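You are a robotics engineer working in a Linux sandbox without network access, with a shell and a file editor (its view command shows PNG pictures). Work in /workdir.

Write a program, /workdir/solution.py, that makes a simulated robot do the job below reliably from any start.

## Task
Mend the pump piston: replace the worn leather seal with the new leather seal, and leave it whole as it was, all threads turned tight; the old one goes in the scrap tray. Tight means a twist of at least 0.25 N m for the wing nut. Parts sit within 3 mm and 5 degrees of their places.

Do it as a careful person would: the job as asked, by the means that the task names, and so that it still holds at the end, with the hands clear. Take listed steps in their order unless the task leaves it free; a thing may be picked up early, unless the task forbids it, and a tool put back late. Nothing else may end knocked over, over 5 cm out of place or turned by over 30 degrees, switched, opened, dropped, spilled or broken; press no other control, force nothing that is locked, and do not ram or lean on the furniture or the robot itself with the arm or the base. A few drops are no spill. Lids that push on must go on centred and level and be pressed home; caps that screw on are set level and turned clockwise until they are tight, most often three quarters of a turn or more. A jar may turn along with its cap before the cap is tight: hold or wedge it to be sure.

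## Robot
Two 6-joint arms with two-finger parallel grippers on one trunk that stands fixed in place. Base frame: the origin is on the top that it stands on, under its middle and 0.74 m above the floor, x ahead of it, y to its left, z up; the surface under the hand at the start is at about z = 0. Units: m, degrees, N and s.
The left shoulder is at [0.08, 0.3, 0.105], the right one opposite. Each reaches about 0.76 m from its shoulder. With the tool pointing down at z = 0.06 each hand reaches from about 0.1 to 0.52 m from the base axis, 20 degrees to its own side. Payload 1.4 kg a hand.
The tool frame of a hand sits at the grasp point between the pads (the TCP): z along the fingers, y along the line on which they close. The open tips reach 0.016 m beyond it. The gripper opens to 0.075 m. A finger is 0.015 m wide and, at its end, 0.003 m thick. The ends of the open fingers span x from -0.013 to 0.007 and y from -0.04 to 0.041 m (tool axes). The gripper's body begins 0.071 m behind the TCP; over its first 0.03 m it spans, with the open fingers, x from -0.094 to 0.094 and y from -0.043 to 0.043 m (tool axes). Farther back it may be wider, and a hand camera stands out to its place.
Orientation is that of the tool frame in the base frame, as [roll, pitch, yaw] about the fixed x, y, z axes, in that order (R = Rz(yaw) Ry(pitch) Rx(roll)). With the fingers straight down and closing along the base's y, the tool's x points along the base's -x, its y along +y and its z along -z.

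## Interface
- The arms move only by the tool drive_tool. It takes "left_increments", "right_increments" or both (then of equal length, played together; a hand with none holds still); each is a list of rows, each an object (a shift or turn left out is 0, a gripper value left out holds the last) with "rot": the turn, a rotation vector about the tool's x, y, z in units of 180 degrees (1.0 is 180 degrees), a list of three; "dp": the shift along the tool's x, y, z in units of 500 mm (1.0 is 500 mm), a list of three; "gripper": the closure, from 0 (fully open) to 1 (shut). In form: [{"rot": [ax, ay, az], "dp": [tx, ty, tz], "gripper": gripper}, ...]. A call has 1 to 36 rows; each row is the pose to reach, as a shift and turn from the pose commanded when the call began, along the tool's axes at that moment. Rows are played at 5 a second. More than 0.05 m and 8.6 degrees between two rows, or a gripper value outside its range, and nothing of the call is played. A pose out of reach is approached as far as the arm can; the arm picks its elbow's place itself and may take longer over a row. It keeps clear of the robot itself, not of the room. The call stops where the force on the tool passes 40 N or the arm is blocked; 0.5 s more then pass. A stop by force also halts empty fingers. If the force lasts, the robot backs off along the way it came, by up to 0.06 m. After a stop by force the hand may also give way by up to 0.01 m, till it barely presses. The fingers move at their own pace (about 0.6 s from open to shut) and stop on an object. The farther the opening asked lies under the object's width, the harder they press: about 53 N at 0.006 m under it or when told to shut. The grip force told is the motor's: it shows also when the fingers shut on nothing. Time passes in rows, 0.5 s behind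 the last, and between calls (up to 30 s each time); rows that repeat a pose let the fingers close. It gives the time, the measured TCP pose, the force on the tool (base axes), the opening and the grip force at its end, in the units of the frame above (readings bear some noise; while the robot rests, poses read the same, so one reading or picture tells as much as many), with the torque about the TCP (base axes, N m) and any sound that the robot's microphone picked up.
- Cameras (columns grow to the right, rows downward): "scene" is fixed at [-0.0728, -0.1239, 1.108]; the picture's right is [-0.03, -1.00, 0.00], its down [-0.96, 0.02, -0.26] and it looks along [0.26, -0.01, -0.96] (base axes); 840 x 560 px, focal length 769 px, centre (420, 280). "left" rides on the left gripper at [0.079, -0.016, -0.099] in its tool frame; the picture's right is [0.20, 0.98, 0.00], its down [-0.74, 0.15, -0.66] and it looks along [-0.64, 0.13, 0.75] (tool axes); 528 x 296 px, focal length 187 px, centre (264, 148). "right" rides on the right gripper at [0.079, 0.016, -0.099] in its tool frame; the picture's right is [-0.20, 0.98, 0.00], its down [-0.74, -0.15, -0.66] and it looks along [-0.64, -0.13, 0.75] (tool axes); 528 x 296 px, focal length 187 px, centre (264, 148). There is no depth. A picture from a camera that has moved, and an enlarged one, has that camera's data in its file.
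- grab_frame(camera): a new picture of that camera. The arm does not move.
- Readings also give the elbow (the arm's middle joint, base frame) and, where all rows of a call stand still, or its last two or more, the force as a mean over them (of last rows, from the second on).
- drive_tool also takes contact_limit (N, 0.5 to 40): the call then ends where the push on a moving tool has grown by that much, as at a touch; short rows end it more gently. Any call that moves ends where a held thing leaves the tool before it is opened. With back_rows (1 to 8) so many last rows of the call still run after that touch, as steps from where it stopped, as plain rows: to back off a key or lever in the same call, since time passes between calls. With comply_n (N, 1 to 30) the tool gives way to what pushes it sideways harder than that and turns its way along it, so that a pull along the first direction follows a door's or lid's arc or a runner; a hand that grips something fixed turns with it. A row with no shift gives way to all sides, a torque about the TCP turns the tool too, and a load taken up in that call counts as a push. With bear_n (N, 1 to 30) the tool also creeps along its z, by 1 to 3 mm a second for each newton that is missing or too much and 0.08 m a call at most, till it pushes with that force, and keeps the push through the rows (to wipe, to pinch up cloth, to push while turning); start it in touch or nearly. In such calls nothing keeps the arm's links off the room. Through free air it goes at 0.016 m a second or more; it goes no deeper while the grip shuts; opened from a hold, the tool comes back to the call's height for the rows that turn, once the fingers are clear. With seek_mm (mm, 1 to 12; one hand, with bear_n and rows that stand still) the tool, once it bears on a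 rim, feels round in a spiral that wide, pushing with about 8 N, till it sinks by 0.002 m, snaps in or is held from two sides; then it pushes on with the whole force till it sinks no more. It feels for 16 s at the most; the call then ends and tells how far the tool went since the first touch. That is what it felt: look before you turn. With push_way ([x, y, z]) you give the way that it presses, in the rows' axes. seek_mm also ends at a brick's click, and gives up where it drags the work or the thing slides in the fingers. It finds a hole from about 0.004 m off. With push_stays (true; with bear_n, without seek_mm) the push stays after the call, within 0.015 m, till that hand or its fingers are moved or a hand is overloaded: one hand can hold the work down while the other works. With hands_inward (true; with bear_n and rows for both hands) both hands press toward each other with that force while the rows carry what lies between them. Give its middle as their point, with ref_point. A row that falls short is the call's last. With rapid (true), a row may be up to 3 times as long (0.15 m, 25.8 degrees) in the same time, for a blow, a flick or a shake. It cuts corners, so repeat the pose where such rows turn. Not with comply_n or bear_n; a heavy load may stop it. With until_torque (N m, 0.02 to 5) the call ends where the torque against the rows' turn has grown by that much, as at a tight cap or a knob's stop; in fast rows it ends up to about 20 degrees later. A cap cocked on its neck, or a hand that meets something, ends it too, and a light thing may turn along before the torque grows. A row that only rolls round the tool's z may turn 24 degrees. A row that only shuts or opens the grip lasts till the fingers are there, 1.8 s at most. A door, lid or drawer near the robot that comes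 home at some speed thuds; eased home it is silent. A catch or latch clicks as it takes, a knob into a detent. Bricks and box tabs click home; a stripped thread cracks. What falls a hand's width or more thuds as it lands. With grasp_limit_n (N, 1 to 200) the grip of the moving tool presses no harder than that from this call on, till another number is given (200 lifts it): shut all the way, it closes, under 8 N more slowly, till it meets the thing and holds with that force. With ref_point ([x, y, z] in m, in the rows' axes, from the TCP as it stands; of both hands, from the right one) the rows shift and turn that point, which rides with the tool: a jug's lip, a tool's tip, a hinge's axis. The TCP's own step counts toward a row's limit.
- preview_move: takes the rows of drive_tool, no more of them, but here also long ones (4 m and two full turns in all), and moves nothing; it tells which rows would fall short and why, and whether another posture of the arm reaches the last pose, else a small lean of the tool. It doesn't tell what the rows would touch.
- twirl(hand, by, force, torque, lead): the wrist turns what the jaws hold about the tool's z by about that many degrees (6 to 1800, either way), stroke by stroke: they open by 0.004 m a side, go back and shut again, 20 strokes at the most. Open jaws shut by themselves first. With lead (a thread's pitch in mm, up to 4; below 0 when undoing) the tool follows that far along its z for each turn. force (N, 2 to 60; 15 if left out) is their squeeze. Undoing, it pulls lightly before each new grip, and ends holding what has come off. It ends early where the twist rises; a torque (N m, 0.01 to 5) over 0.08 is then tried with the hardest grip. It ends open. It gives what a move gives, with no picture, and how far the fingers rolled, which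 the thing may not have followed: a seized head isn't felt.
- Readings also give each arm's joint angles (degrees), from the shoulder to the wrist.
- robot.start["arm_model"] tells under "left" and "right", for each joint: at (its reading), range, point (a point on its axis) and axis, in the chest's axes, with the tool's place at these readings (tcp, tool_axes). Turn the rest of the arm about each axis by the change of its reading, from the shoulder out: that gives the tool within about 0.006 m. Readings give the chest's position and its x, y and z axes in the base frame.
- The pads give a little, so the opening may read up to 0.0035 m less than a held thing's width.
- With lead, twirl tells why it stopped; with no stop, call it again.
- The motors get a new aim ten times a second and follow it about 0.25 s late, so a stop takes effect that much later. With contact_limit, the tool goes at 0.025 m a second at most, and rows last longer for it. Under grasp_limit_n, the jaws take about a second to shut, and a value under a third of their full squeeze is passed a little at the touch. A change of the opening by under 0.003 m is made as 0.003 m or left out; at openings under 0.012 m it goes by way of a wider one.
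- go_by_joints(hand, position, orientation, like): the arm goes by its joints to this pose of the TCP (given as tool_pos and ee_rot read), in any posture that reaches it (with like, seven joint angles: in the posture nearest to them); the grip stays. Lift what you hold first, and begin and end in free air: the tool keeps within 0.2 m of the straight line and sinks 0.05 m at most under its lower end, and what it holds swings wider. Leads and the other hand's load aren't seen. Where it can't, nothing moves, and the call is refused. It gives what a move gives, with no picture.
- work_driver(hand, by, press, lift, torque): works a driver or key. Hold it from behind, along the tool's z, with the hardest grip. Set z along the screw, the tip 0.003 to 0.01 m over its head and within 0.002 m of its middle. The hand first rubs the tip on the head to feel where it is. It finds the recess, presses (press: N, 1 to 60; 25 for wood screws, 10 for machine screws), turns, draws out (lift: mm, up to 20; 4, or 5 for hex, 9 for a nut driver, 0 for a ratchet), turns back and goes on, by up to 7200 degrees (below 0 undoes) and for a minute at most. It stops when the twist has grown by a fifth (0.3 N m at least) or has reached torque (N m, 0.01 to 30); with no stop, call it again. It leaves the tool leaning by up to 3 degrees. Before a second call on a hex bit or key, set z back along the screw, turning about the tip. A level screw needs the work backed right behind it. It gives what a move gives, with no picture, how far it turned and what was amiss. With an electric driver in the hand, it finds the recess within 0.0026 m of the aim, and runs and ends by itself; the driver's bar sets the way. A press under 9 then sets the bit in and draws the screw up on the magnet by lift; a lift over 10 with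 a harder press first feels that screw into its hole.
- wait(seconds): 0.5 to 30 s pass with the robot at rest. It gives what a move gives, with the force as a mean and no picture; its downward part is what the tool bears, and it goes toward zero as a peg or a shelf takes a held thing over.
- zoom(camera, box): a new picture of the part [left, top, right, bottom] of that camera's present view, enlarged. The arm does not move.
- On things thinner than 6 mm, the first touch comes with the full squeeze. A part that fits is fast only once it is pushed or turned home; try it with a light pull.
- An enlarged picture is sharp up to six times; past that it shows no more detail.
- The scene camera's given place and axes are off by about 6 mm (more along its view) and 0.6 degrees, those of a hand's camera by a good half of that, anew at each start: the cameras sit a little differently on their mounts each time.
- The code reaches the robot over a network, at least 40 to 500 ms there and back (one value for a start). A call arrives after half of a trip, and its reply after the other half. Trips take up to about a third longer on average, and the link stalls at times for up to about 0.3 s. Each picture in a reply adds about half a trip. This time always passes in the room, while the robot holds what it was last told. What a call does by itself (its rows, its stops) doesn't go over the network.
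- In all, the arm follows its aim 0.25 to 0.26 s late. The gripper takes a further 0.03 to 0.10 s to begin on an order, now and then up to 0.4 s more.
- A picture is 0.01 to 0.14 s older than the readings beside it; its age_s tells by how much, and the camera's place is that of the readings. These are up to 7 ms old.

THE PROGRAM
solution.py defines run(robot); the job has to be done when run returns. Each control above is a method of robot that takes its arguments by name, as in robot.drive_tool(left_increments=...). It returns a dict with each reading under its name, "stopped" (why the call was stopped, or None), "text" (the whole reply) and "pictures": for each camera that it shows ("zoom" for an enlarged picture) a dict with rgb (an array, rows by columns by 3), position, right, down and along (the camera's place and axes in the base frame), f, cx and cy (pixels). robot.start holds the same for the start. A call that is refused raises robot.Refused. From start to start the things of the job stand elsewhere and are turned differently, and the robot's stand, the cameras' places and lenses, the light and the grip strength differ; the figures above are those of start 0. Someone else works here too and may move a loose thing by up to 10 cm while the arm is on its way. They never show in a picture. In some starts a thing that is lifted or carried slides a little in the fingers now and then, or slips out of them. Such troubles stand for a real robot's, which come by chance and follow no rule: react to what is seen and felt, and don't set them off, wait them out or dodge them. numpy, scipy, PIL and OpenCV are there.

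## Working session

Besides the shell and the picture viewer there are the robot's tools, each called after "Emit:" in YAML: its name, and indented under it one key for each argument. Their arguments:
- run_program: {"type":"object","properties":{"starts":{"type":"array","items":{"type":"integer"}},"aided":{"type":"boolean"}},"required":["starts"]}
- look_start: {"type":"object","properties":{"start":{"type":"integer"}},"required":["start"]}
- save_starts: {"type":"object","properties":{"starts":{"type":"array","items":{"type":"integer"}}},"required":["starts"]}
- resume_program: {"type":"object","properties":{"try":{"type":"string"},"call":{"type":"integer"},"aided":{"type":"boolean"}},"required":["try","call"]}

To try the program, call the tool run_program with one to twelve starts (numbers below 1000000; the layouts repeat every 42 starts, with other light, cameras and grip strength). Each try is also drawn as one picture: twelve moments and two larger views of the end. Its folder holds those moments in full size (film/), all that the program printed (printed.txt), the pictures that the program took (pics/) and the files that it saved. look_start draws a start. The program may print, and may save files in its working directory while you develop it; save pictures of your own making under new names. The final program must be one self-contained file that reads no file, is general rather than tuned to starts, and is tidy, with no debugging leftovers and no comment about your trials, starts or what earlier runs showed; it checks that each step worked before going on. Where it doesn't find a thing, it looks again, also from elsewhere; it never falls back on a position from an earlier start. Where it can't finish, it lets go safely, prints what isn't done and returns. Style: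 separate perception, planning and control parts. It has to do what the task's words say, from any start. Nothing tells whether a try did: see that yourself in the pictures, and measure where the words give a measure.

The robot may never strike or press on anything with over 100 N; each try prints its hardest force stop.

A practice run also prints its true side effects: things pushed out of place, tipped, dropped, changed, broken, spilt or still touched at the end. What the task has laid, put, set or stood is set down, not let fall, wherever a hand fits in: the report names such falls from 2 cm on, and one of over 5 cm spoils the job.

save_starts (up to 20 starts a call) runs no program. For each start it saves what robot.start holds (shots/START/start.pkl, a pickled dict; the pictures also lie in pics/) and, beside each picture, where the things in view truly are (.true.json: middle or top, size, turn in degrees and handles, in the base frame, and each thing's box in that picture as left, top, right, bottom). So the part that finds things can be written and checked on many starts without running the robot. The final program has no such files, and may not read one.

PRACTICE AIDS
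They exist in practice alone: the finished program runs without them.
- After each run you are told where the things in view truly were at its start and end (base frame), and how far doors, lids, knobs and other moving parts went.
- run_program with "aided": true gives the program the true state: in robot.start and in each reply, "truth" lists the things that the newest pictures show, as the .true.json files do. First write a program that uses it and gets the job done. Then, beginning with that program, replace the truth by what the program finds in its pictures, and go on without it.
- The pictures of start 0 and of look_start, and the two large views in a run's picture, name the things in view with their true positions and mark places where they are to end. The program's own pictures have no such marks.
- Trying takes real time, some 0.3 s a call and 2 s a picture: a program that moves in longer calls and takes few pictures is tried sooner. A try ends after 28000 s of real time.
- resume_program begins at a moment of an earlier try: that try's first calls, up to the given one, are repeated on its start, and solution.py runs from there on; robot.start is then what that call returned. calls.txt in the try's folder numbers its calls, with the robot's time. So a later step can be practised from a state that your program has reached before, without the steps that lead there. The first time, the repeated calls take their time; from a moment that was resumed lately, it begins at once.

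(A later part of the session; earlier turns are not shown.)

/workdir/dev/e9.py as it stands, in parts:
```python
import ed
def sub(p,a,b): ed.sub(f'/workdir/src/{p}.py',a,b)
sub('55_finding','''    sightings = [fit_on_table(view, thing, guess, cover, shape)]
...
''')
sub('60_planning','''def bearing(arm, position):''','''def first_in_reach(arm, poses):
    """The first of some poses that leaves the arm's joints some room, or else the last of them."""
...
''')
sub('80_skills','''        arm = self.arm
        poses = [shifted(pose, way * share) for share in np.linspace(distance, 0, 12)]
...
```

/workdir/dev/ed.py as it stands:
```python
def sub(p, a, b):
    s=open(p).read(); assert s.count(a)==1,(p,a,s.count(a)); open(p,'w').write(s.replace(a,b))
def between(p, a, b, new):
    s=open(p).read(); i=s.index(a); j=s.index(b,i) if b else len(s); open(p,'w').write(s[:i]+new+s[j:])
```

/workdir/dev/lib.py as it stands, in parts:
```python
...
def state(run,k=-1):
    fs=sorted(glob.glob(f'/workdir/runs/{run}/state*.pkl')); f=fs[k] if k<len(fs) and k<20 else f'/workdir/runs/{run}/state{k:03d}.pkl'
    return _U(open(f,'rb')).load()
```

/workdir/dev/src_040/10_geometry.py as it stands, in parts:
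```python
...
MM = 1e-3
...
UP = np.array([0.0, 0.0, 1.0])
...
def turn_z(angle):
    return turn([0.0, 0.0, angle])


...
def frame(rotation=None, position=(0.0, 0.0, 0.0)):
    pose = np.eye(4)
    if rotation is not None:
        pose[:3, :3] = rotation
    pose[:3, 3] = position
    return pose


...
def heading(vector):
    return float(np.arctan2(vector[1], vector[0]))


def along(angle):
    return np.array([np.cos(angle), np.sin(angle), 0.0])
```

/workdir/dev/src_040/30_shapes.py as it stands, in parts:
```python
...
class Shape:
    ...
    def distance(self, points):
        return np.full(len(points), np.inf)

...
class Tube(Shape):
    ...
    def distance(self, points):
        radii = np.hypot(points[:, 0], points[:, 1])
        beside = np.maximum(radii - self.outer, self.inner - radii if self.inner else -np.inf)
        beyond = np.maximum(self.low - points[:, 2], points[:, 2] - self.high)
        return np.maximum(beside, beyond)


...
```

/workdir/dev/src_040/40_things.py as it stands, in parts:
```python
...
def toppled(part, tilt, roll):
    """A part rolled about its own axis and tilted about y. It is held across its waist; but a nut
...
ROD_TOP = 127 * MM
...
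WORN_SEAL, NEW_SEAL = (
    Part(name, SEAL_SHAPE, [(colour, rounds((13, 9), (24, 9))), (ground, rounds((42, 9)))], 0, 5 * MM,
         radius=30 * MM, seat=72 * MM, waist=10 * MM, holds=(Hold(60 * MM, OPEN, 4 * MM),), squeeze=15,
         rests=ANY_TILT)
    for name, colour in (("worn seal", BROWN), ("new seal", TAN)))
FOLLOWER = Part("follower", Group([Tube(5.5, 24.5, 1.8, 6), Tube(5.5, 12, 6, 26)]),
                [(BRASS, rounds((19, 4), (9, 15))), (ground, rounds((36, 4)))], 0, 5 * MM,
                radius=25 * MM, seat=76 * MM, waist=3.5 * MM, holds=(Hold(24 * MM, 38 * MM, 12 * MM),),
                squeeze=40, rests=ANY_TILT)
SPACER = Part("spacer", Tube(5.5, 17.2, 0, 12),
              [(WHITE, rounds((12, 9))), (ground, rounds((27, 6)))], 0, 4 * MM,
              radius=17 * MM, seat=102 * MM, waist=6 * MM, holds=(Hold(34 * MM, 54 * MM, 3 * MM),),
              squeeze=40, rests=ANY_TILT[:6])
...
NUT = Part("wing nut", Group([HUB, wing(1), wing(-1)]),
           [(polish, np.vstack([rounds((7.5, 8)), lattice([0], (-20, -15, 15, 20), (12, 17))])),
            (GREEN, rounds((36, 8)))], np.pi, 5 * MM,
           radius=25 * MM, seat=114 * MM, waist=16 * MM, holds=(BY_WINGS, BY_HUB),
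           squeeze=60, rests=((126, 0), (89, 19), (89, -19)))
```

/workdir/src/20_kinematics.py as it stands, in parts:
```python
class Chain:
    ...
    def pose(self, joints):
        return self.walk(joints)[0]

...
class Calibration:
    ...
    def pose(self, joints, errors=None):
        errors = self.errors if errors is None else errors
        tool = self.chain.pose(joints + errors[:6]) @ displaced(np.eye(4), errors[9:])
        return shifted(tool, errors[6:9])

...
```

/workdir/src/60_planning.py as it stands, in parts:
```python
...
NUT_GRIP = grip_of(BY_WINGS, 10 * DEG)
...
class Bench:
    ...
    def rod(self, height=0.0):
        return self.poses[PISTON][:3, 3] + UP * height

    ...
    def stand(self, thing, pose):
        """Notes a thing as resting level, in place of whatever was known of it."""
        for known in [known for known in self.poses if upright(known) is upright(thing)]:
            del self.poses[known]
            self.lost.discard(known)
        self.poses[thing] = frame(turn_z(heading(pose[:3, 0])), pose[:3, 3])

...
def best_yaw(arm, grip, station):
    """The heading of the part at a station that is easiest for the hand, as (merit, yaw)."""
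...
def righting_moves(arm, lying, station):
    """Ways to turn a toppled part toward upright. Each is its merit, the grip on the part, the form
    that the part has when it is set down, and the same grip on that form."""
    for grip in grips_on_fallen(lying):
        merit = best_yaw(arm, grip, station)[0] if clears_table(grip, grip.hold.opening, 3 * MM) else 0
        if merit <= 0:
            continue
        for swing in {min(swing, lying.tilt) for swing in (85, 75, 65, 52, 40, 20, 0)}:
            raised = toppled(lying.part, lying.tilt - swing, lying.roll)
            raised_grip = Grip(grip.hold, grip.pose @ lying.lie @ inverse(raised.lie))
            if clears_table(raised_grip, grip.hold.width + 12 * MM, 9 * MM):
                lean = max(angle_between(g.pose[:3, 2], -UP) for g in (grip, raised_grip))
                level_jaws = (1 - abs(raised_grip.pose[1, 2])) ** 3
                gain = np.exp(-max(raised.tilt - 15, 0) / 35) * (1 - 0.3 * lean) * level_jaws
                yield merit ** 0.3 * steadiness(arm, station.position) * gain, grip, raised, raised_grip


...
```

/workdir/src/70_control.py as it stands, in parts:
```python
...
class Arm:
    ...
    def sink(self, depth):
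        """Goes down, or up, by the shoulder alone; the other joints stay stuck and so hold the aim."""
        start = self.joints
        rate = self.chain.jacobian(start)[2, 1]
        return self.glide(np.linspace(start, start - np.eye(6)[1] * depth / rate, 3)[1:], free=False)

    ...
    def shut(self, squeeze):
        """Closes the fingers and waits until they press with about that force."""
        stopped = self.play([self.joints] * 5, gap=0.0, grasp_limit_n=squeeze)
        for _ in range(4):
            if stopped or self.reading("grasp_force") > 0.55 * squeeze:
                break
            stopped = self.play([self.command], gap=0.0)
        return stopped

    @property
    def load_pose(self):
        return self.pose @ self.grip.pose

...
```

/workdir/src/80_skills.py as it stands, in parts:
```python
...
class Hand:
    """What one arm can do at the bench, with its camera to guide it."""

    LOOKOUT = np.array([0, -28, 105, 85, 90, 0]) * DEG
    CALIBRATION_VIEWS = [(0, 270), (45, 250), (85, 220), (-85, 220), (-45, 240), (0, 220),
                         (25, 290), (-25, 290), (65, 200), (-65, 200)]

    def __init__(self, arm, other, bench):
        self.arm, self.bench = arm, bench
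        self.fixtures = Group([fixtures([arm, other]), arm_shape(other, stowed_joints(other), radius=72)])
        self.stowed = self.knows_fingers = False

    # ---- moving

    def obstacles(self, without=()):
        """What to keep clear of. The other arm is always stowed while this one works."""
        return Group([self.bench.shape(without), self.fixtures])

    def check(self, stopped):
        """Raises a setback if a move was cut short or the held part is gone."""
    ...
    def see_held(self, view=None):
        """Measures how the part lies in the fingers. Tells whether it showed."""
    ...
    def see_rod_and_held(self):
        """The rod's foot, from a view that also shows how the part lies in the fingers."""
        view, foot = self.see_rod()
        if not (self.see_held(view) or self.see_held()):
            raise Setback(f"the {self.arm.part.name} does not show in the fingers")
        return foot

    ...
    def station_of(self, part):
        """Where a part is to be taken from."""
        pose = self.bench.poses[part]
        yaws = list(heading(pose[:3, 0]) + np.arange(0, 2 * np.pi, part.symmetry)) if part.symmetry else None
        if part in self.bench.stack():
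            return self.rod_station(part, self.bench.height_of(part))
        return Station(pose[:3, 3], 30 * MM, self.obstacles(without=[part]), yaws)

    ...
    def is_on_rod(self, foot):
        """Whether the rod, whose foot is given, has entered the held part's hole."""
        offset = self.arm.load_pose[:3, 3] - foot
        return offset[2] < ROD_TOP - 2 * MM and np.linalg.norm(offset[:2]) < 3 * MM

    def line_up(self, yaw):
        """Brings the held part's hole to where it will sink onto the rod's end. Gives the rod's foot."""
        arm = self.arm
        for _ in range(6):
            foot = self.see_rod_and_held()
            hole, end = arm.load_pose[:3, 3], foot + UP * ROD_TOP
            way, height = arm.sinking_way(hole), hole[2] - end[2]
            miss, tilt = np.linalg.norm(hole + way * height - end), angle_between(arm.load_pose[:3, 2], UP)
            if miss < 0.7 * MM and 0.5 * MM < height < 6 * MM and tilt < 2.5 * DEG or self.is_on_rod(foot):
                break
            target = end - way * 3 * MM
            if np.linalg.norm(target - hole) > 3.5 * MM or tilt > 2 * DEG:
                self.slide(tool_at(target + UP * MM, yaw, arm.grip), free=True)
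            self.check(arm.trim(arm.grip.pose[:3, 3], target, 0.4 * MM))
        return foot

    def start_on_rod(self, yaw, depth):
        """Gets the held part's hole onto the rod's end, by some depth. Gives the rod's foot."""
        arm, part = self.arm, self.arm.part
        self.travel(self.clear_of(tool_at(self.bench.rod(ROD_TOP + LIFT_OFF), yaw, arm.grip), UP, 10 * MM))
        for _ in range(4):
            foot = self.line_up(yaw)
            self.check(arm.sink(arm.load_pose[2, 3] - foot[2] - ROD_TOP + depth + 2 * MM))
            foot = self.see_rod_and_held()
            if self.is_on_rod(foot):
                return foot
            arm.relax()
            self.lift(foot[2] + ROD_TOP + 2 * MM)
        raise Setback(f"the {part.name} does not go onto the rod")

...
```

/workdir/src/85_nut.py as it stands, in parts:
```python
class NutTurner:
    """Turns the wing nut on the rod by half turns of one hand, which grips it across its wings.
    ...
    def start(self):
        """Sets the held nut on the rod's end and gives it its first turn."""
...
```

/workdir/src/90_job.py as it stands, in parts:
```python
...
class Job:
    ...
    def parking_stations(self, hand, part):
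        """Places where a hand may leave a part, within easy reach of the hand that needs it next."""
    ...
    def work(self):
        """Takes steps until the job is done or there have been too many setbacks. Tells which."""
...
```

```bash
cd /workdir; cp -r src dev/src_043; cat > dev/e10.py <<'E'
import ed
def sub(p,a,b): ed.sub(f'/workdir/src/{p}.py',a,b)
sub('60_planning','''    that the part has when it is set down, and the same grip on that form."""
''','''    that the part has when it is set down, and the same grip on that form. A round part wants the
    jaws level there, or it stays lying on the lower finger."""
''')
sub('60_planning','''level_jaws = (1 - abs(raised_grip.pose[1, 2])) ** 3
''','''level_jaws = 1.0 if lying.part.symmetry else (1 - abs(raised_grip.pose[1, 2])) ** 3
''')
sub('80_skills','''                         (25, 290), (-25, 290), (65, 200), (-65, 200)]
''','''                         (25, 290), (-25, 290), (65, 200), (-65, 200)]
    OVERSHOOTS = np.array([0, 0.8, 1.6, -0.8, 0, -1.6]) * MM
''')
sub('80_skills','offset[2] < ROD_TOP - 2 * MM and np','offset[2] < ROD_TOP - 2.6 * MM and np')
sub('80_skills','''    def line_up(self, yaw):
        """Brings the held part's hole to where it will sink onto the rod's end. Gives the rod's foot."""
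        arm = self.arm
        for _ in range(6):
            foot = self.see_rod_and_held()
            hole, end = arm.load_pose[:3, 3], foot + UP * ROD_TOP
''','''    def line_up(self, yaw, overshoot):
        """Brings the held part's hole to where it will sink onto the rod's end, or that far beyond it
        as seen from the camera. Gives the rod's foot."""
        arm = self.arm
        for _ in range(6):
            foot = self.see_rod_and_held()
            beyond = along(heading(foot - (arm.pose @ arm.mount)[:3, 3]))
            hole, end = arm.load_pose[:3, 3], foot + UP * ROD_TOP + beyond * overshoot
''')
sub('80_skills','''        """Gets the held part's hole onto the rod's end, by some depth. Gives the rod's foot."""
''','''        """Gets the held part's hole onto the rod's end, by some depth. Gives the rod's foot.

        The camera judges distance worst, so each new attempt aims a little farther or nearer."""
''')
sub('80_skills','''        for _ in range(4):
            foot = self.line_up(yaw)
            self.check(arm.sink(arm.load_pose[2, 3] - foot[2] - ROD_TOP + depth + 2 * MM))
            foot = self.see_rod_and_held()
            if self.is_on_rod(foot):
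                return foot
''','''        for overshoot in self.OVERSHOOTS:
            foot = self.line_up(yaw, overshoot)
            for press in (2 * MM, 5 * MM):
                self.check(arm.sink(arm.load_pose[2, 3] - foot[2] - ROD_TOP + depth + press))
                foot = self.see_rod_and_held()
                if self.is_on_rod(foot):
                    return foot
''')
E
cd dev; python e10.py; python t4.py | grep -A3 "^[0-9]" | head -20
cat > t5.py <<'E'
from replay import *
import collections
rng=np.random.default_rng(0)
for run,k in (('045_start75',235),('040_start53',299)):
  for part,rests in ((NUT,NUT.rests),(FOLLOWER,((20,0),(75,0),(105,0),(180,0))),(SPACER,((20,0),(90,0))),(NEW_SEAL,((20,0),(90,0),(180,0)))):
    for rest in rests:
        out=[]
        for t in range(4):
            job=state(run,k); b=job.bench
            for p in (NUT,part): b.poses.pop(p,None)
            while True:
                pos=b.rod()+np.r_[rng.uniform(-.17,.17,2),0]
                if job.hands[0].obstacles().distance(pos[None]+UP*.01)[0]>.05 and job.hands[1].obstacles().distance(pos[None]+UP*.01)[0]>.05: break
            lying=toppled(part,*rest); b.stand(lying,frame(turn_z(rng.uniform(0,6.28)),pos))
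            stations = {h: list(job.parking_stations(h, lying))[::3] for h in job.hands}
            moves=sorted([(*m,h) for h in job.hands for m in righting_moves(h.arm,lying,h.station_of(lying))],key=lambda m:-m[0])
            out.append(next((raised.tilt for m,g,raised,rg,h in moves if any(best_yaw(h.arm,rg,s)[0]>.3 for s in stations[h])),None))
        print(run,part.name,rest,out,flush=True)
E
timeout 560 python t5.py
```

```text
633 89 -19 [ 0.44 -0.23  0.  ] heading -19
 stations 20
   0.372 right w14 h90 p15 -> 37 best goal 0.79
   0.368 right w14 h90 p20 -> 37 best goal 0.79
--
647 89 -19 [ 0.37 -0.25 -0.  ] heading 11
 stations 20
   0.387 right w14 h270 p-0 -> 37 best goal 0.84
   0.387 right w14 h270 p-5 -> 37 best goal 0.84
--
649 89 -19 [ 0.37 -0.25 -0.  ] heading 10
 stations 20
   0.388 right w14 h90 p-0 -> 37 best goal 0.90
   0.388 right w14 h270 p-0 -> 37 best goal 0.84
--
665 89 19 [ 0.38 -0.25  0.  ] heading 15
 stations 20
   0.386 right w14 h270 p-0 -> 37 best goal 0.84
   0.385 right w14 h270 p-5 -> 37 best goal 0.84
--
045_start75 wing nut (126, 0) [74, 86, 51, 86]
045_start75 wing nut (89, 19) [37, 37, 37, 37]
045_start75 wing nut (89, -19) [37, 37, None, 37]
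045_start75 follower (20, 0) [0, 0, 0, 0]
045_start75 follower (75, 0) [10, 23, 10, 23]
045_start75 follower (105, 0) [30, 30, 40, 30]
045_start75 follower (180, 0) [95, 95, 95, 95]
045_start75 spacer (20, 0) [0, 0, 0, 0]
045_start75 spacer (90, 0) [25, 15, 50, 50]
045_start75 new seal (20, 0) [0, 0, 0, 0]
045_start75 new seal (90, 0) [15, 15, 15, 15]
045_start75 new seal (180, 0) [95, 95, 95, 95]
040_start53 wing nut (126, 0) [74, None, 74, 51]
040_start53 wing nut (89, 19) [37, 37, 37, 37]
040_start53 wing nut (89, -19) [37, 37, 37, 37]
040_start53 follower (20, 0) [0, 0, 0, 0]
040_start53 follower (75, 0) [55, 35, 23, 10]
040_start53 follower (105, 0) [53, 20, 30, 53]
040_start53 follower (180, 0) [95, 95, 95, 95]
040_start53 spacer (20, 0) [0, 0, 0, 0]
040_start53 spacer (90, 0) [15, 38, 38, 38]
040_start53 new seal (20, 0) [0, 0, 0, 0]
040_start53 new seal (90, 0) [50, 15, 25, 15]
040_start53 new seal (180, 0) [95, 95, 95, 95]
```

```bash
cd /workdir && awk 'length>110' src/*.py | head; ls dev runs | head -100; diff -r dev/src_043 src
```

```text
dev:
base.py
cal2.py
cal3.py
calib1.pkl
chaos.py
data.py
e1.py
e10.py
e2.py
e3.py
e4.py
e5.py
e9.py
ed.py
events.py
fit0.py
geo1.py
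geo2.py
geo3.py
harness.py
kin.py
lg.sh
lib.py
mkresume.sh
pm.py
replay.py
resume.txt
sheet.py
solution_043.py
src_015
src_020
src_030
src_040
src_043
t.py
t1.py
t2.py
t3.py
t4.py
t5.py
tips.py
tips2.py
x1.py
x2.py
x3.py
x4.py
x7.py

runs:
002_start1
003_start10
003_start8
005_start10
006_start10
007_start10
007_start20
007_start8
008_start10
008_start8
009_start10
010_start10
011_start10
012_start10
013_start10
014_start10
014_start8
015_start0
015_start1
015_start10
015_start8
016_start8
017_start8
018_start0
018_start1
018_start11
018_start12
018_start2
018_start3
018_start34
018_start4
018_start5
018_start6
018_start7
018_start9
019_start11
019_start13
019_start14
019_start15
019_start16
019_start17
019_start18
019_start19
019_start2
019_start20
019_start3
019_start4
020_start21
020_start22
020_start23
diff -r dev/src_043/60_planning.py src/60_planning.py
191c191,192
<     that the part has when it is set down, and the same grip on that form."""
---
>     that the part has when it is set down, and the same grip on that form. A round part wants the
>     jaws level there, or it stays lying on the lower finger."""
201c202
<                 level_jaws = (1 - abs(raised_grip.pose[1, 2])) ** 3
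---
>                 level_jaws = 1.0 if lying.part.symmetry else (1 - abs(raised_grip.pose[1, 2])) ** 3
diff -r dev/src_043/80_skills.py src/80_skills.py
9a10
>     OVERSHOOTS = np.array([0, 0.8, 1.6, -0.8, 0, -1.6]) * MM
309c310
<         return offset[2] < ROD_TOP - 2 * MM and np.linalg.norm(offset[:2]) < 3 * MM
---
>         return offset[2] < ROD_TOP - 2.6 * MM and np.linalg.norm(offset[:2]) < 3 * MM
311,312c312,314
<     def line_up(self, yaw):
<         """Brings the held part's hole to where it will sink onto the rod's end. Gives the rod's foot."""
---
>     def line_up(self, yaw, overshoot):
>         """Brings the held part's hole to where it will sink onto the rod's end, or that far beyond it
>         as seen from the camera. Gives the rod's foot."""
316c318,319
<             hole, end = arm.load_pose[:3, 3], foot + UP * ROD_TOP
---
>             beyond = along(heading(foot - (arm.pose @ arm.mount)[:3, 3]))
>             hole, end = arm.load_pose[:3, 3], foot + UP * ROD_TOP + beyond * overshoot
328c331,333
<         """Gets the held part's hole onto the rod's end, by some depth. Gives the rod's foot."""
---
>         """Gets the held part's hole onto the rod's end, by some depth. Gives the rod's foot.
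> 
>         The camera judges distance worst, so each new attempt aims a little farther or nearer."""
331,336c336,342
<         for _ in range(4):
<             foot = self.line_up(yaw)
<             self.check(arm.sink(arm.load_pose[2, 3] - foot[2] - ROD_TOP + depth + 2 * MM))
<             foot = self.see_rod_and_held()
<             if self.is_on_rod(foot):
<                 return foot
---
>         for overshoot in self.OVERSHOOTS:
>             foot = self.line_up(yaw, overshoot)
>             for press in (2 * MM, 5 * MM):
>                 self.check(arm.sink(arm.load_pose[2, 3] - foot[2] - ROD_TOP + depth + press))
>                 foot = self.see_rod_and_held()
>                 if self.is_on_rod(foot):
>                     return foot
```

```bash
cd /workdir && cat dev/x7.py; cat dev/harness.py; cat dev/mkresume.sh; cat build.sh; sed -n 295,350p src/80_skills.py; ls runs | tail -30
```

```text
def experiment(job, robot):
    for h in job.hands:
        h.arm.readings = robot.start; h.arm.command = None
    hand = job.hands[1]; arm = hand.arm; b = job.bench
    del b.poses[NUT]; arm.part, arm.grip = NUT, NUT_GRIP; hand.stowed = False
    hand.see_held(); hand.see_held()
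    yaw = bearing(arm, b.rod()) + 30 * DEG
    u = unit((arm.load_pose[:3, 3] - (arm.pose @ arm.mount)[:3, 3]) * [1, 1, 0]); v = np.cross(UP, u)
    off = np.zeros(3)
    def srh():
        foot = hand.see_rod()[1]; hand.see_held(); return foot + off
    hand.see_rod_and_held = srh
    for a, c in [(0, 0), (1, 0), (-1, 0), (0, 1), (0, -1), (0, 0), (.5, 0), (-.5, 0), (0, .5), (0, -.5), (0, 0), (1.5, 0), (-1.5, 0), (0, 1.5), (0, -1.5), (0, 0), (0, 0)]:
        off = (a * u + c * v) * MM
        foot = hand.line_up(yaw); hole = arm.load_pose[:3, 3]
        pre = hole + arm.sinking_way(hole) * (hole[2] - foot[2] - ROD_TOP) - foot + off
        arm.sink(arm.load_pose[2, 3] - foot[2] - ROD_TOP + 6 * MM)
        foot = srh() - off; d = arm.load_pose[:3, 3] - foot - UP * ROD_TOP
        log('RES aim', a, c, 'pre %.1f %.1f' % (pre @ u / MM, pre @ v / MM), 'post %.1f %.1f z %.1f' % (d @ u / MM, d @ v / MM, d[2] / MM), 'tilt %.1f' % (angle_between(arm.load_pose[:3, 2], UP) / DEG))
        if d[2] > -2.5 * MM:
            s = arm.play([arm.joints] * 3, bear_n=6, seek_mm=3); arm.forget_command()
            foot = srh() - off; d = arm.load_pose[:3, 3] - foot - UP * ROD_TOP
            log('RES    seek', s, 'post %.1f %.1f z %.1f' % (d @ u / MM, d @ v / MM, d[2] / MM), 'tilt %.1f' % (angle_between(arm.load_pose[:3, 2], UP) / DEG))
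        arm.relax(); hand.lift(foot[2] + ROD_TOP + 2 * MM)


# ---- development harness
import pickle as _pk, time as _time, os as _os, json as _json, glob as _glob, io as _io
np.set_printoptions(precision=2, suppress=True, linewidth=200)
_LOG = open('log.txt', 'w'); _S = dict(clock=0, calls=0, pic=0, depth=0, fits=[], job=None, robot=None)
def log(*a): print('%5.1f #%-3d' % (_S['clock'], _S['calls']) + '  ' * _S['depth'], *a, file=_LOG, flush=True)
class _Spy:
    def __init__(s, r): s.r = r; s.start = r.start; s.Refused = r.Refused
    def __getattr__(s, n):
        f = getattr(s.r, n)
        def g(**k):
            try: r = f(**k)
            except s.Refused as e:
                _S['calls'] += 1; log('REFUSED', n, e); raise
            _S['calls'] += 1; _S['clock'] = r.get('clock', _S['clock'])
            x = [l for l in r['text'].split('\n') if l and not l.startswith(('clock', 'left_', 'right_', 'chest ', 'left joints allow', 'right joints allow'))]
            if n in ('drive_tool', 'go_by_joints', 'wait') and (x or r['stopped']): log('!!', n, r['stopped'] if str(r['stopped']) not in r['text'] else '', ' | '.join(x)[:400])
            return r
        return g
def _name(shape):
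    for t in (PISTON, TRAY, LEAFLET, NEW_SEAL, FOLLOWER, SPACER, NUT):
        if t.shape is shape: return t.name.split()[-1]
    if isinstance(shape, Group) and len(shape.members) == 1 and shape.members[0][0] is not PISTON.shape: return _name(shape.members[0][0]) + '@%.0f' % (angle_between(shape.members[0][1][:3, 2], UP) / DEG)
    return 'stack' if isinstance(shape, Group) and shape.members[0][0] is PISTON.shape else 'fingers'
_match = match; _IMS = {}
def match(view, shape, guesses, spread, cover=Shape(), *a, **k):
    m = _match(view, shape, guesses, spread, cover, *a, **k)
    if not hasattr(view, 'tag'): view.tag = _S['calls']
    if view.tag not in _IMS:
        _IMS.clear(); _IMS[view.tag] = cv2.resize(view.rgb, None, fx=2, fy=2)[..., ::-1].copy(); cv2.imwrite('raw%03d.png' % view.tag, view.rgb[..., ::-1], [cv2.IMWRITE_PNG_COMPRESSION, 1])
    im = _IMS[view.tag]
    col = (255, 255, 0) if m.support > 0.4 else (0, 0, 255)
    for u in view.project(edges_in_sight(view, shape, m.pose, cover)[0]) * 2: cv2.circle(im, tuple(int(x) for x in np.round((u - 0.5) * 16)), 13, col, -1, cv2.LINE_AA, 4)
    cv2.imwrite('fit%03d.jpg' % view.tag, im)
    g = min(guesses, key=lambda g: np.linalg.norm(difference(m.pose, g) * [1, 1, 1, .03, .03, .03]))
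    log('match', _name(shape), 'pic', view.tag, 'sup %.2f seen %.2f' % (m.support, m.seen), 'at', (m.pose[:3, 3] * 1e3).round(1), 'd', (difference(m.pose, g) * ([1e3] * 3 + [57.3] * 3)).round(1))
    _S['fits'].append(dict(tag=view.tag, name=_name(shape), pose=m.pose, guess=g, cam=view.pose, f=view.focal, c=view.centre, support=m.support, tools=[(h.arm.side, h.arm.pose, h.arm.gap, h.arm.part and h.arm.part.name, h.arm.grip and h.arm.grip.pose) for h in _S['job'].hands], poses={t.name: p for t, p in _S['job'].bench.poses.items()}))
    return m
def _fmt(x):
    if isinstance(x, Thing): return x.name + ('@%d/%d' % (x.tilt, x.roll) if isinstance(x, Toppled) else '')
    if isinstance(x, Hand): return x.arm.side
    if isinstance(x, Grip): return 'w%.0f h%.0f p%.0f' % (x.hold.width * 1e3, x.hold.heading / DEG, angle_between(x.pose[:3, 2], -UP) / DEG * -np.sign((x.pose[:3, :3] @ UP)[0]))
    if isinstance(x, Station): return 'St%s' % (x.position * 1e3).round(0)
    if isinstance(x, np.ndarray): return str(((x[:3, 3] if x.shape == (4, 4) else x) * 1e3).round(1)) if x.shape in ((4, 4), (3,)) else '.'
    if isinstance(x, (tuple, list)): return '(' + ' '.join(map(_fmt, x[:4])) + ')'
    if isinstance(x, float): return '%.3f' % x
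    return str(x) if isinstance(x, (int, str, bool, type(None), np.bool_)) else '.'
def _trace(cls, names, after=None):
    for n in names:
        if not hasattr(cls, n): continue
        def wrap_(f, n=n):
            def g(self, *a, **k):
                if after is None: log(n, *map(_fmt, a))
                _S['depth'] += 1; c0 = _S['calls']
                try: r = f(self, *a, **k)
                except Exception as e:
                    _S['depth'] -= 1
                    if not getattr(e, 'told', 0): e.told = 1; log('SETBACK in', n, e)
                    raise
                _S['depth'] -= 1
                if after: log(n, after(self, r, *a, **k))
                elif r is not None: log('->', _fmt(r))
                return r
            return g
        setattr(cls, n, wrap_(getattr(cls, n)))
_ft = lambda s: 'F%s Tz %.2f gap %.1f/%.0f' % (np.round(s.reading('force')), s.reading('ft_torque')[2], s.gap * 1e3, s.reading('grasp_force'))
_trace(Arm, ['glide'], lambda s, r, path, *a, **k: '%s n%d err %s q %s at %s %s' % (s.side[0], len(path), (difference(s.pose, s.model.pose(path[-1]))[:3] * 1e3).round(1), ((s.joints - path[-1]) / DEG).round(1), (s.pose[:3, 3] * 1e3).round(0), _ft(s)))
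_trace(Arm, ['trim'], lambda s, r, p, t, tol: '%s err %s' % (np.linalg.norm((apply(s.pose, p) - t) * [1, 1, .5]) < tol, ((apply(s.pose, p) - t) * 1e3).round(1)))
_trace(Arm, ['set_gap', 'shut'], lambda s, r, *a, **k: _ft(s))
_trace(Hand, ['see_held'], lambda s, r, *a, **k: '%s grip %s tilt %.1f at %s' % (r, (s.arm.grip.pose[:3, 3] * 1e3).round(1), angle_between(s.arm.load_pose[:3, 2], UP) / DEG, (s.arm.load_pose[:3, 3] * 1e3).round(1)))
_trace(NutTurner, ['look'], lambda s, r, *a, **k: 'foot %s height %.2f yaw %.1f hand %.1f' % ((s.foot * 1e3).round(1), s.height * 1e3, (s.yaw - s.middle) / DEG, (s.hand_yaw() - s.middle) / DEG))
_wrench = NutTurner.wrench
def _w(s, twist):
    seq, play = [], s.arm.play
    def p(*a, **k):
        r = play(*a, **k); seq.append('%.0f:%.2f' % ((s.hand_yaw() - s.middle) / DEG, -s.arm.pose[:3, 2] @ s.arm.reading('ft_torque'))); return r
    s.arm.play = p
    try: return _wrench(s, twist)
    finally: del s.arm.play; log('twists', *seq[:3], '..', *seq[3:][-12:])
NutTurner.wrench = _w
_quiet = ('see_held', 'obstacles', 'check', 'holds', 'travel', 'slide', 'piston_picture', 'station_of', 'rod_station', 'backed_off', 'swing', 'view_from_above', 'see_rod', 'heading_at', 'see_on_rod', 'stack_up', 'call', 'next_step', 'work', 'parking_stations', 'pose_at', 'hand_yaw', 'look', 'seize', 'stroke', 'see_rod_and_held', 'clear_of', 'attempt', 'outlooks', 'scene_picture', 'clear_view', 'fold', 'note_turn', 'locate_rod', 'count_move', 'way_to', 'above', 'best_at_nut', 'has_failed', 'hands_near')
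for _c in (Hand, Job, NutTurner): _trace(_c, [n for n in vars(_c) if not n.startswith('_') and callable(getattr(_c, n)) and n not in _quiet and (_c, n) not in ((NutTurner, 'let_go'), (Job, 'take'))])
_G = globals()
class _P(_pk.Pickler):
    def persistent_id(s, o):
        if isinstance(o, _Spy): return 'robot'
        if o is _S['robot'].Refused: return 'refused'
        if isinstance(o, type) and _G.get(o.__name__) is o and o.__module__ == __name__: return o.__name__
        if isinstance(o, Toppled): return (s.persistent_id(o.part), o.tilt, o.roll)
        if isinstance(o, Thing): return next(k for k, v in _G.items() if v is o and k.isupper())
class _U(_pk.Unpickler):
    def persistent_load(s, i): return _S['robot'] if i == 'robot' else _S['robot'].Refused if i == 'refused' else toppled(_G[i[0]], *(i + (0,))[1:3]) if isinstance(i, tuple) else _G[i]
View.__getstate__ = lambda s: {k: v for k, v in s.__dict__.items() if k not in ('edge_maps', 'tints', 'smooth', 'maps')}
def _set(s, d): s.earlier = None; s.__dict__.update(d); s.maps = {}; s.smooth = cv2.GaussianBlur(s.rgb.astype(np.float32), (0, 0), 0.7)
View.__setstate__ = _set
def checkpoint():
    with open('state%03d.pkl' % _S['calls'], 'wb') as f: _P(f).dump(_S['job'])
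    _pk.dump(_S['fits'], open('fits.pkl', 'wb'))
_next = Job.next_step
def _step(self):
    _S['job'] = self; checkpoint(); return _next(self)
Job.next_step = _step
_run = run
def run(robot):
    t = _time.time(); _S['robot'] = spy = _Spy(robot)
    try:
        if robot.start.get('clock', 1) > 0:
            path = open('/workdir/dev/resume.txt').read().strip()
            _S['job'] = job = _U(open('/workdir/runs/' + path, 'rb')).load(); _S['calls'] = int(path[-7:-4]); _S['clock'] = robot.start.get('clock', 0)
            _G.get('experiment', lambda job, robot: job.work())(job, spy)
        else: _run(spy)
    finally:
        _pk.dump(_S['fits'], open('fits.pkl', 'wb')); log('end; real %.0f cpu %.0f' % (_time.time() - t, _time.process_time()))
        for h in _S['job'].hands: log(h.arm.side, 'errors', h.arm.model.errors / h.arm.model.SPREAD, 'lead', (h.arm.lead / DEG).ravel(), 'break', (h.arm.breakaway / DEG)[:, [1, 3, 4]].ravel())
#!/bin/bash
cd /workdir; printf '%s/state%03d.pkl' $1 $2 > dev/resume.txt; ./build.sh dev/harness.py dev/x4.py
#!/bin/bash
# usage: build.sh [extra files appended]
cd /workdir; cat src/*.py "$@" > solution.py; python -c "
import ast;ast.parse(open('solution.py').read())"; python -m pyflakes solution.py 2>/dev/null | head; wc -l solution.py
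        if not self.see_on_table(part):
            raise Setback(f"the {part.name} does not show where it was set down")

    def put_down_anyhow(self):
        """Lowers the held part until it touches whatever is below it, and lets go."""
        arm = self.arm
        lowest = shifted(arm.pose, -UP * (arm.load_pose[2, 3] + 5 * MM))
        arm.glide(arm.straight(lowest), free=False, contact_limit=12)
        self.let_go()

    # ---- the rod

    def is_on_rod(self, foot):
        """Whether the rod, whose foot is given, has entered the held part's hole."""
        offset = self.arm.load_pose[:3, 3] - foot
        return offset[2] < ROD_TOP - 2.6 * MM and np.linalg.norm(offset[:2]) < 3 * MM

    def line_up(self, yaw, overshoot):
        """Brings the held part's hole to where it will sink onto the rod's end, or that far beyond it
        as seen from the camera. Gives the rod's foot."""
        arm = self.arm
        for _ in range(6):
            foot = self.see_rod_and_held()
            beyond = along(heading(foot - (arm.pose @ arm.mount)[:3, 3]))
            hole, end = arm.load_pose[:3, 3], foot + UP * ROD_TOP + beyond * overshoot
            way, height = arm.sinking_way(hole), hole[2] - end[2]
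            miss, tilt = np.linalg.norm(hole + way * height - end), angle_between(arm.load_pose[:3, 2], UP)
            if miss < 0.7 * MM and 0.5 * MM < height < 6 * MM and tilt < 2.5 * DEG or self.is_on_rod(foot):
                break
            target = end - way * 3 * MM
            if np.linalg.norm(target - hole) > 3.5 * MM or tilt > 2 * DEG:
                self.slide(tool_at(target + UP * MM, yaw, arm.grip), free=True)
            self.check(arm.trim(arm.grip.pose[:3, 3], target, 0.4 * MM))
        return foot

    def start_on_rod(self, yaw, depth):
        """Gets the held part's hole onto the rod's end, by some depth. Gives the rod's foot.

        The camera judges distance worst, so each new attempt aims a little farther or nearer."""
        arm, part = self.arm, self.arm.part
        self.travel(self.clear_of(tool_at(self.bench.rod(ROD_TOP + LIFT_OFF), yaw, arm.grip), UP, 10 * MM))
        for overshoot in self.OVERSHOOTS:
            foot = self.line_up(yaw, overshoot)
            for press in (2 * MM, 5 * MM):
                self.check(arm.sink(arm.load_pose[2, 3] - foot[2] - ROD_TOP + depth + press))
                foot = self.see_rod_and_held()
                if self.is_on_rod(foot):
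                    return foot
            arm.relax()
            self.lift(foot[2] + ROD_TOP + 2 * MM)
        raise Setback(f"the {part.name} does not go onto the rod")

    def put_on_rod(self):
        """Slides the held part down the rod to its seat, and sees that it lies there."""
        arm, part = self.arm, self.arm.part
        yaw = self.heading_at(part, arm.grip, self.rod_station(part, part.seat))
040_start60
040_start61
040_start62
041_start53
042_start57
043_start40
043_start63
043_start64
043_start65
043_start66
043_start67
043_start68
043_start69
043_start71
043_start72
043_start73
044_start128
044_start74
044_start75
044_start76
044_start77
044_start78
044_start79
044_start80
044_start81
044_start86
044_start87
044_start88
045_start75
046_start75
```

```bash
cd /workdir && cat > dev/x8.py <<'EOF'


def experiment(job, robot):
    for h in job.hands:
        h.arm.readings = robot.start; h.arm.command = None
    hand = job.hands[1]; arm = hand.arm; b = job.bench
    del b.poses[NUT]; arm.part, arm.grip = NUT, NUT_GRIP; hand.stowed = False
    hand.see_held(); hand.see_held()
    NutTurner(hand, -1).start()
    job.work()
EOF
printf '045_start75/state235.pkl' > dev/resume.txt; ./build.sh dev/harness.py dev/x8.py; cat src/85_nut.py
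```

```text
2487 solution.py


class NutTurner:
    """Turns the wing nut on the rod by half turns of one hand, which grips it across its wings.

    way is 1 to undo the nut and -1 to do it up."""

    MOST_STROKES = 40
    FREE = ROD_TOP - 4.7 * MM
    TIGHT_TWIST, BINDING_TWIST = 0.6, 0.4  # as the wrist's motor reads them, with its own friction

    def __init__(self, hand, way):
        self.hand, self.arm, self.bench = hand, hand.arm, hand.bench
        self.grip = NUT_GRIP
        self.way = way
        self.middle = bearing(self.arm, self.bench.rod())
        self.end = self.middle + way * np.pi / 2
        self.foot = self.bench.rod()
        self.height, self.yaw = ROD_TOP, self.middle

    def pose_at(self, yaw, press=0.0):
        return turning_pose(self.arm, self.foot + UP * (self.height - press), yaw, self.grip)

    def hand_yaw(self):
        return self.middle + wrap(heading((self.arm.pose @ self.grip.pose)[:3, 0]) - self.middle)

    def swing(self, to, step, press=0.0):
        """The joint angles that turn the hand about the rod to a heading."""
        start = self.hand_yaw()
        yaws = np.linspace(start, to, int(abs(to - start) / step) + 2)[1:]
        return [self.arm.solve(self.pose_at(yaw, press)) for yaw in yaws]

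    def look(self, heights, yaws):
        self.foot, pose = self.hand.see_on_rod(NUT, heights, yaws)
        if pose is None:
            self.bench.lost.add(NUT)
            raise Setback("the wing nut does not show on the rod")
        self.height = pose[2, 3] - self.foot[2]
        self.yaw += wrap(heading(pose[:3, 0]) - self.yaw, np.pi)

    def approach(self):
        """Brings the open fingers down beside the nut, and sees how it stands."""
        self.height = self.bench.height_of(NUT) + 5 * MM
        pose = self.pose_at(self.middle)
        self.hand.travel(self.hand.backed_off(pose))
        self.hand.slide(pose, free=True)
        self.yaw = self.middle - self.way * 15 * DEG
        self.look(NUT.seat + np.arange(0, 10, 3) * MM, np.arange(0, 180, 10) * DEG)

    def seize(self):
        """Turns the open hand to the wings and grips them."""
        arm = self.arm
        for _ in range(3):
            self.hand.check(arm.glide(self.swing(self.yaw, 21 * DEG), rapid=True))
            self.look([self.height], [self.yaw])
            if abs(self.hand_yaw() - self.yaw) < 5 * DEG:
                break
        wings = self.foot + UP * (self.height + NUT.waist)
        self.hand.check(arm.trim(apply(self.grip.pose, UP * NUT.waist), wings, 1.8 * MM))
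        if arm.shut(NUT.squeeze) or not self.hand.holds(self.grip):
            raise Setback("the fingers missed the nut's wings")

    def note_turn(self, start):
        """Follows the nut through a turn that the hand has made from a heading."""
        turned_by = self.hand_yaw() - start
        self.yaw += turned_by
        self.height += THREAD_LEAD * turned_by / (2 * np.pi)
        if not self.hand.holds(self.grip):
            raise Setback("the wings slid out of the fingers")

    def stroke(self, step, press=0.0, **options):
        """Turns the nut to the end of the hand's swing. Tells whether the twist stopped it."""
        start = self.hand_yaw()
        path = self.swing(self.end, step, press)
        stopped = self.arm.glide(path, free=False, rapid=step > 8 * DEG, **options)
        self.note_turn(start)
        if stopped and "torque" not in stopped:
            raise Setback(f"the turning hand stopped: {stopped}")
        return bool(stopped)

    def let_go(self):
        self.hand.check(self.arm.set_gap(OPEN))
        self.yaw -= self.way * np.pi

    def lifts_off(self):
        """Pulls lightly at the nut, and takes it clear of the rod if it comes."""
        arm = self.arm
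        rest = arm.pose[2, 3]
        held = inverse(arm.pose) @ frame(turn_z(self.yaw), self.foot + UP * self.height)
        self.hand.check(arm.glide([arm.solve(self.pose_at(self.hand_yaw(), -10 * MM))], free=False))
        if arm.pose[2, 3] - rest < 4 * MM:
            return False
        arm.part, arm.grip = NUT, Grip(BY_WINGS, frame(self.grip.pose[:3, :3], held[:3, 3] * [1, 0, 1]))
        del self.bench.poses[NUT]
        self.height = ROD_TOP + LIFT_OFF
        self.hand.slide(self.pose_at(self.hand_yaw()))
        self.hand.lift(self.foot[2] + self.height)
        return True

    def unscrew(self):
        self.approach()
        for count in range(self.MOST_STROKES):
            self.seize()
            self.stroke(21 * DEG if count else 6 * DEG)
            if self.height > self.FREE and self.lifts_off():
                return
            self.let_go()
        raise Setback("the wing nut does not come off")

    def start(self):
        """Sets the held nut on the rod's end and gives it its first turn."""
        arm = self.arm
        self.yaw = self.middle + 30 * DEG
        self.foot = self.hand.start_on_rod(self.yaw, 4 * MM)
        self.height = arm.load_pose[2, 3] - self.foot[2]
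        self.grip = arm.grip
        self.stroke(6 * DEG, press=4 * MM)
        self.hand.let_go()

    def wrench(self, twist):
        """Turns the nut on by small steps. Tells whether it withstood a twist before the swing ended."""
        arm, start = self.arm, self.hand_yaw()
        withstood = False
        for aim in np.arange(start - 3 * DEG, self.end - 8 * DEG, -2.5 * DEG):
            self.hand.check(arm.play([arm.solve(self.pose_at(aim))] * 3))
            withstood = -arm.pose[:3, 2] @ arm.reading("ft_torque") > twist
            if withstood or not self.hand.holds(self.grip):
                break
        self.note_turn(start)
        return withstood

    def screw_down(self):
        """Runs the nut down, slows before it seats, and twists it tight.

        Tells whether that worked; it does not where the thread fails to catch, or binds."""
        self.approach()
        for count in range(self.MOST_STROKES):
            self.seize()
            near, loose = self.height < NUT.seat + 2.7 * MM, self.height > self.FREE - MM
            if loose and count > 6:
                break
            step = 3 * DEG if near else 8 * DEG if loose else 21 * DEG
            if self.stroke(step, press=3 * MM * loose, until_torque=0.2 if near else 0.35):
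                if self.wrench(self.TIGHT_TWIST if near else self.BINDING_TWIST):
                    self.withdraw()
                    return near and self.bench.is_seated(NUT)
            self.let_go()
        self.withdraw()
        return False

    def withdraw(self):
        """Eases off, lets go of the nut and notes how it stands."""
        self.hand.check(self.arm.play([self.arm.joints]) or self.arm.set_gap(OPEN))
        self.look([self.height], [self.yaw])
        self.hand.slide(self.hand.backed_off(self.arm.pose))
```

Emit:
resume_program:
  try: "044_start75"
  call: 339

```text
start 75: the program ran to its end; ended at 881 s after 111 calls; force stops 0; side effects: none; picture: runs/047_start75/film.png
truly, at the start (base frame, m): piston body middle [0.26, -0.18, 0.059], turned -90.0 degrees; new leather seal middle [0.142, -0.065, 0.009], turned -108.0 degrees; follower middle [0.26, -0.18, 0.089], turned -90.0 degrees; spacer middle [0.26, -0.18, 0.108], turned -90.0 degrees; wing nut middle [0.26, -0.18, 0.126], turned -90.0 degrees; worn leather seal middle [0.26, -0.18, 0.081], turned -90.0 degrees; scrap tray top [0.29, -0.45, 0.004], turned -90.0 degrees; scrap tray middle [0.29, -0.45, 0.015], turned -90.0 degrees; bench oiler middle [0.62, 0.36, 0.086], turned -60.0 degrees; tallow tin middle [0.63, 0.24, 0.023], turned -80.0 degrees; leaflet middle [0.583, -0.106, 0.133], turned -87.0 degrees; pump barrel middle [0.59, -0.68, 0.108], turned -90.0 degrees
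truly, at the end (base frame, m): piston body middle [0.26, -0.18, 0.059], turned -90.0 degrees; new leather seal middle [0.26, -0.18, 0.08], turned -113.0 degrees; follower middle [0.26, -0.18, 0.089], turned -57.0 degrees; spacer middle [0.26, -0.18, 0.108], turned -90.0 degrees; wing nut middle [0.26, -0.18, 0.126], turned -43.0 degrees; worn leather seal middle [0.29, -0.449, 0.013], turned -125.0 degrees; scrap tray top [0.29, -0.45, 0.004], turned -90.0 degrees; scrap tray middle [0.29, -0.45, 0.015], turned -90.0 degrees; guest cup middle [0.211, 0.781, 0.042], turned -135.0 degrees; filter lid middle [0.113, 0.82, 0.022], turned -90.0 degrees; breakfast tray middle [0.235, 0.845, 0.013], turned -90.0 degrees
```

```bash
cd /workdir && grep -v "^.\{0,14\} *\(match\|glide\)" runs/047_start75/log.txt | head -50 | cut -c1-200; cat runs/047_start75/printed.txt | tail; ./build.sh
```

```text
647.4 #236 see_held True grip [ 1.7 -0.3 23.2] tilt 1.1 at [ 255.1 -188.1  143.5]
647.4 #237 see_held True grip [ 1.9 -0.2 22.9] tilt 1.1 at [ 254.9 -188.3  143.8]
647.4 #237 start
647.4 #237   start_on_rod 1.036 0.004
650.4 #239     line_up 1.036 0.000
650.4 #240       see_held True grip [ 1.2 -0.2 23.8] tilt 0.9 at [ 255.2 -189.1  142.8]
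650.4 #240       is_on_rod [ 255.2 -191.3   -0.1]
650.4 #240       -> False
659.0 #247       trim True err [-0.1  0.2  0.1]
659.0 #248       see_held True grip [ 1.4 -0.2 23.6] tilt 0.7 at [ 254.6 -191.5  130.2]
659.0 #248     -> [ 255.1 -190.9    0.2]
661.1 #250     see_held True grip [ 1.  -0.3 23.8] tilt 1.3 at [ 255.1 -191.1  126.2]
661.1 #250     is_on_rod [ 255.  -190.7    0. ]
661.1 #250     -> False
663.1 #252     see_held True grip [ 1.  -0.3 23.6] tilt 1.5 at [ 255.1 -191.1  126.2]
663.1 #252     is_on_rod [ 254.9 -190.8   -0.2]
663.1 #252     -> False
664.5 #253     lift 0.129
665.9 #254     line_up 1.036 0.001
665.9 #255       see_held True grip [ 0.7 -0.5 24.2] tilt 1.5 at [ 255.9 -190.4  137.6]
665.9 #255       is_on_rod [ 254.9 -190.6   -0.2]
665.9 #255       -> False
669.9 #258       trim True err [-0.1  0.  -0. ]
669.9 #259       see_held True grip [ 1.  -0.3 23.7] tilt 0.6 at [ 254.7 -190.4  130.1]
669.9 #259     -> [ 254.9 -190.2   -0.2]
671.9 #261     see_held True grip [ 0.4 -0.8 24.7] tilt 2.3 at [ 255.6 -189.3  121.1]
671.9 #261     is_on_rod [ 255.  -190.8   -0.3]
671.9 #261     -> True
671.9 #261   -> [ 255.  -190.8   -0.3]
677.8 #262   let_go
678.9 #263     set_gap F[-0. -0.  1.] Tz 0.05 gap 61.2/0
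680.6 #264 tighten
680.6 #264   stow
680.6 #264   screw_down
680.6 #264     approach
686.6 #267       look foot [ 255.1 -190.8    0.4] height 122.26 yaw 90.4 hand 0.6
689.6 #269     look foot [ 254.7 -190.6    0.6] height 122.88 yaw 90.9 hand 89.4
689.6 #269     trim True err [ 1.6  0.3 -1. ]
692.0 #270     shut F[-1.  0. -1.] Tz 0.01 gap 48.2/54
700.8 #272     set_gap F[0. 2. 2.] Tz -0.01 gap 75.0/0
703.8 #274     look foot [ 254.9 -190.3    0.3] height 122.24 yaw 93.2 hand 91.6
703.8 #274     trim True err [ 0.2 -0.9  0.3]
706.0 #275     shut F[1. 1. 2.] Tz 0.00 gap 48.2/53
714.4 #277     set_gap F[0. 0. 1.] Tz 0.02 gap 75.0/0
717.3 #279     look foot [ 255.1 -190.7    0.3] height 121.47 yaw 92.6 hand 92.2
717.3 #279     trim True err [ 0.  -0.2 -0.6]
719.5 #280     shut F[-0.  2.  0.] Tz -0.06 gap 48.2/53
726.7 #282     set_gap F[0. 0. 0.] Tz 0.02 gap 75.0/0
729.6 #284     look foot [ 254.9 -190.5    0.1] height 120.69 yaw 90.6 hand 90.6
729.6 #284     trim True err [-0.5 -0.8 -0.2]
2362 solution.py
```

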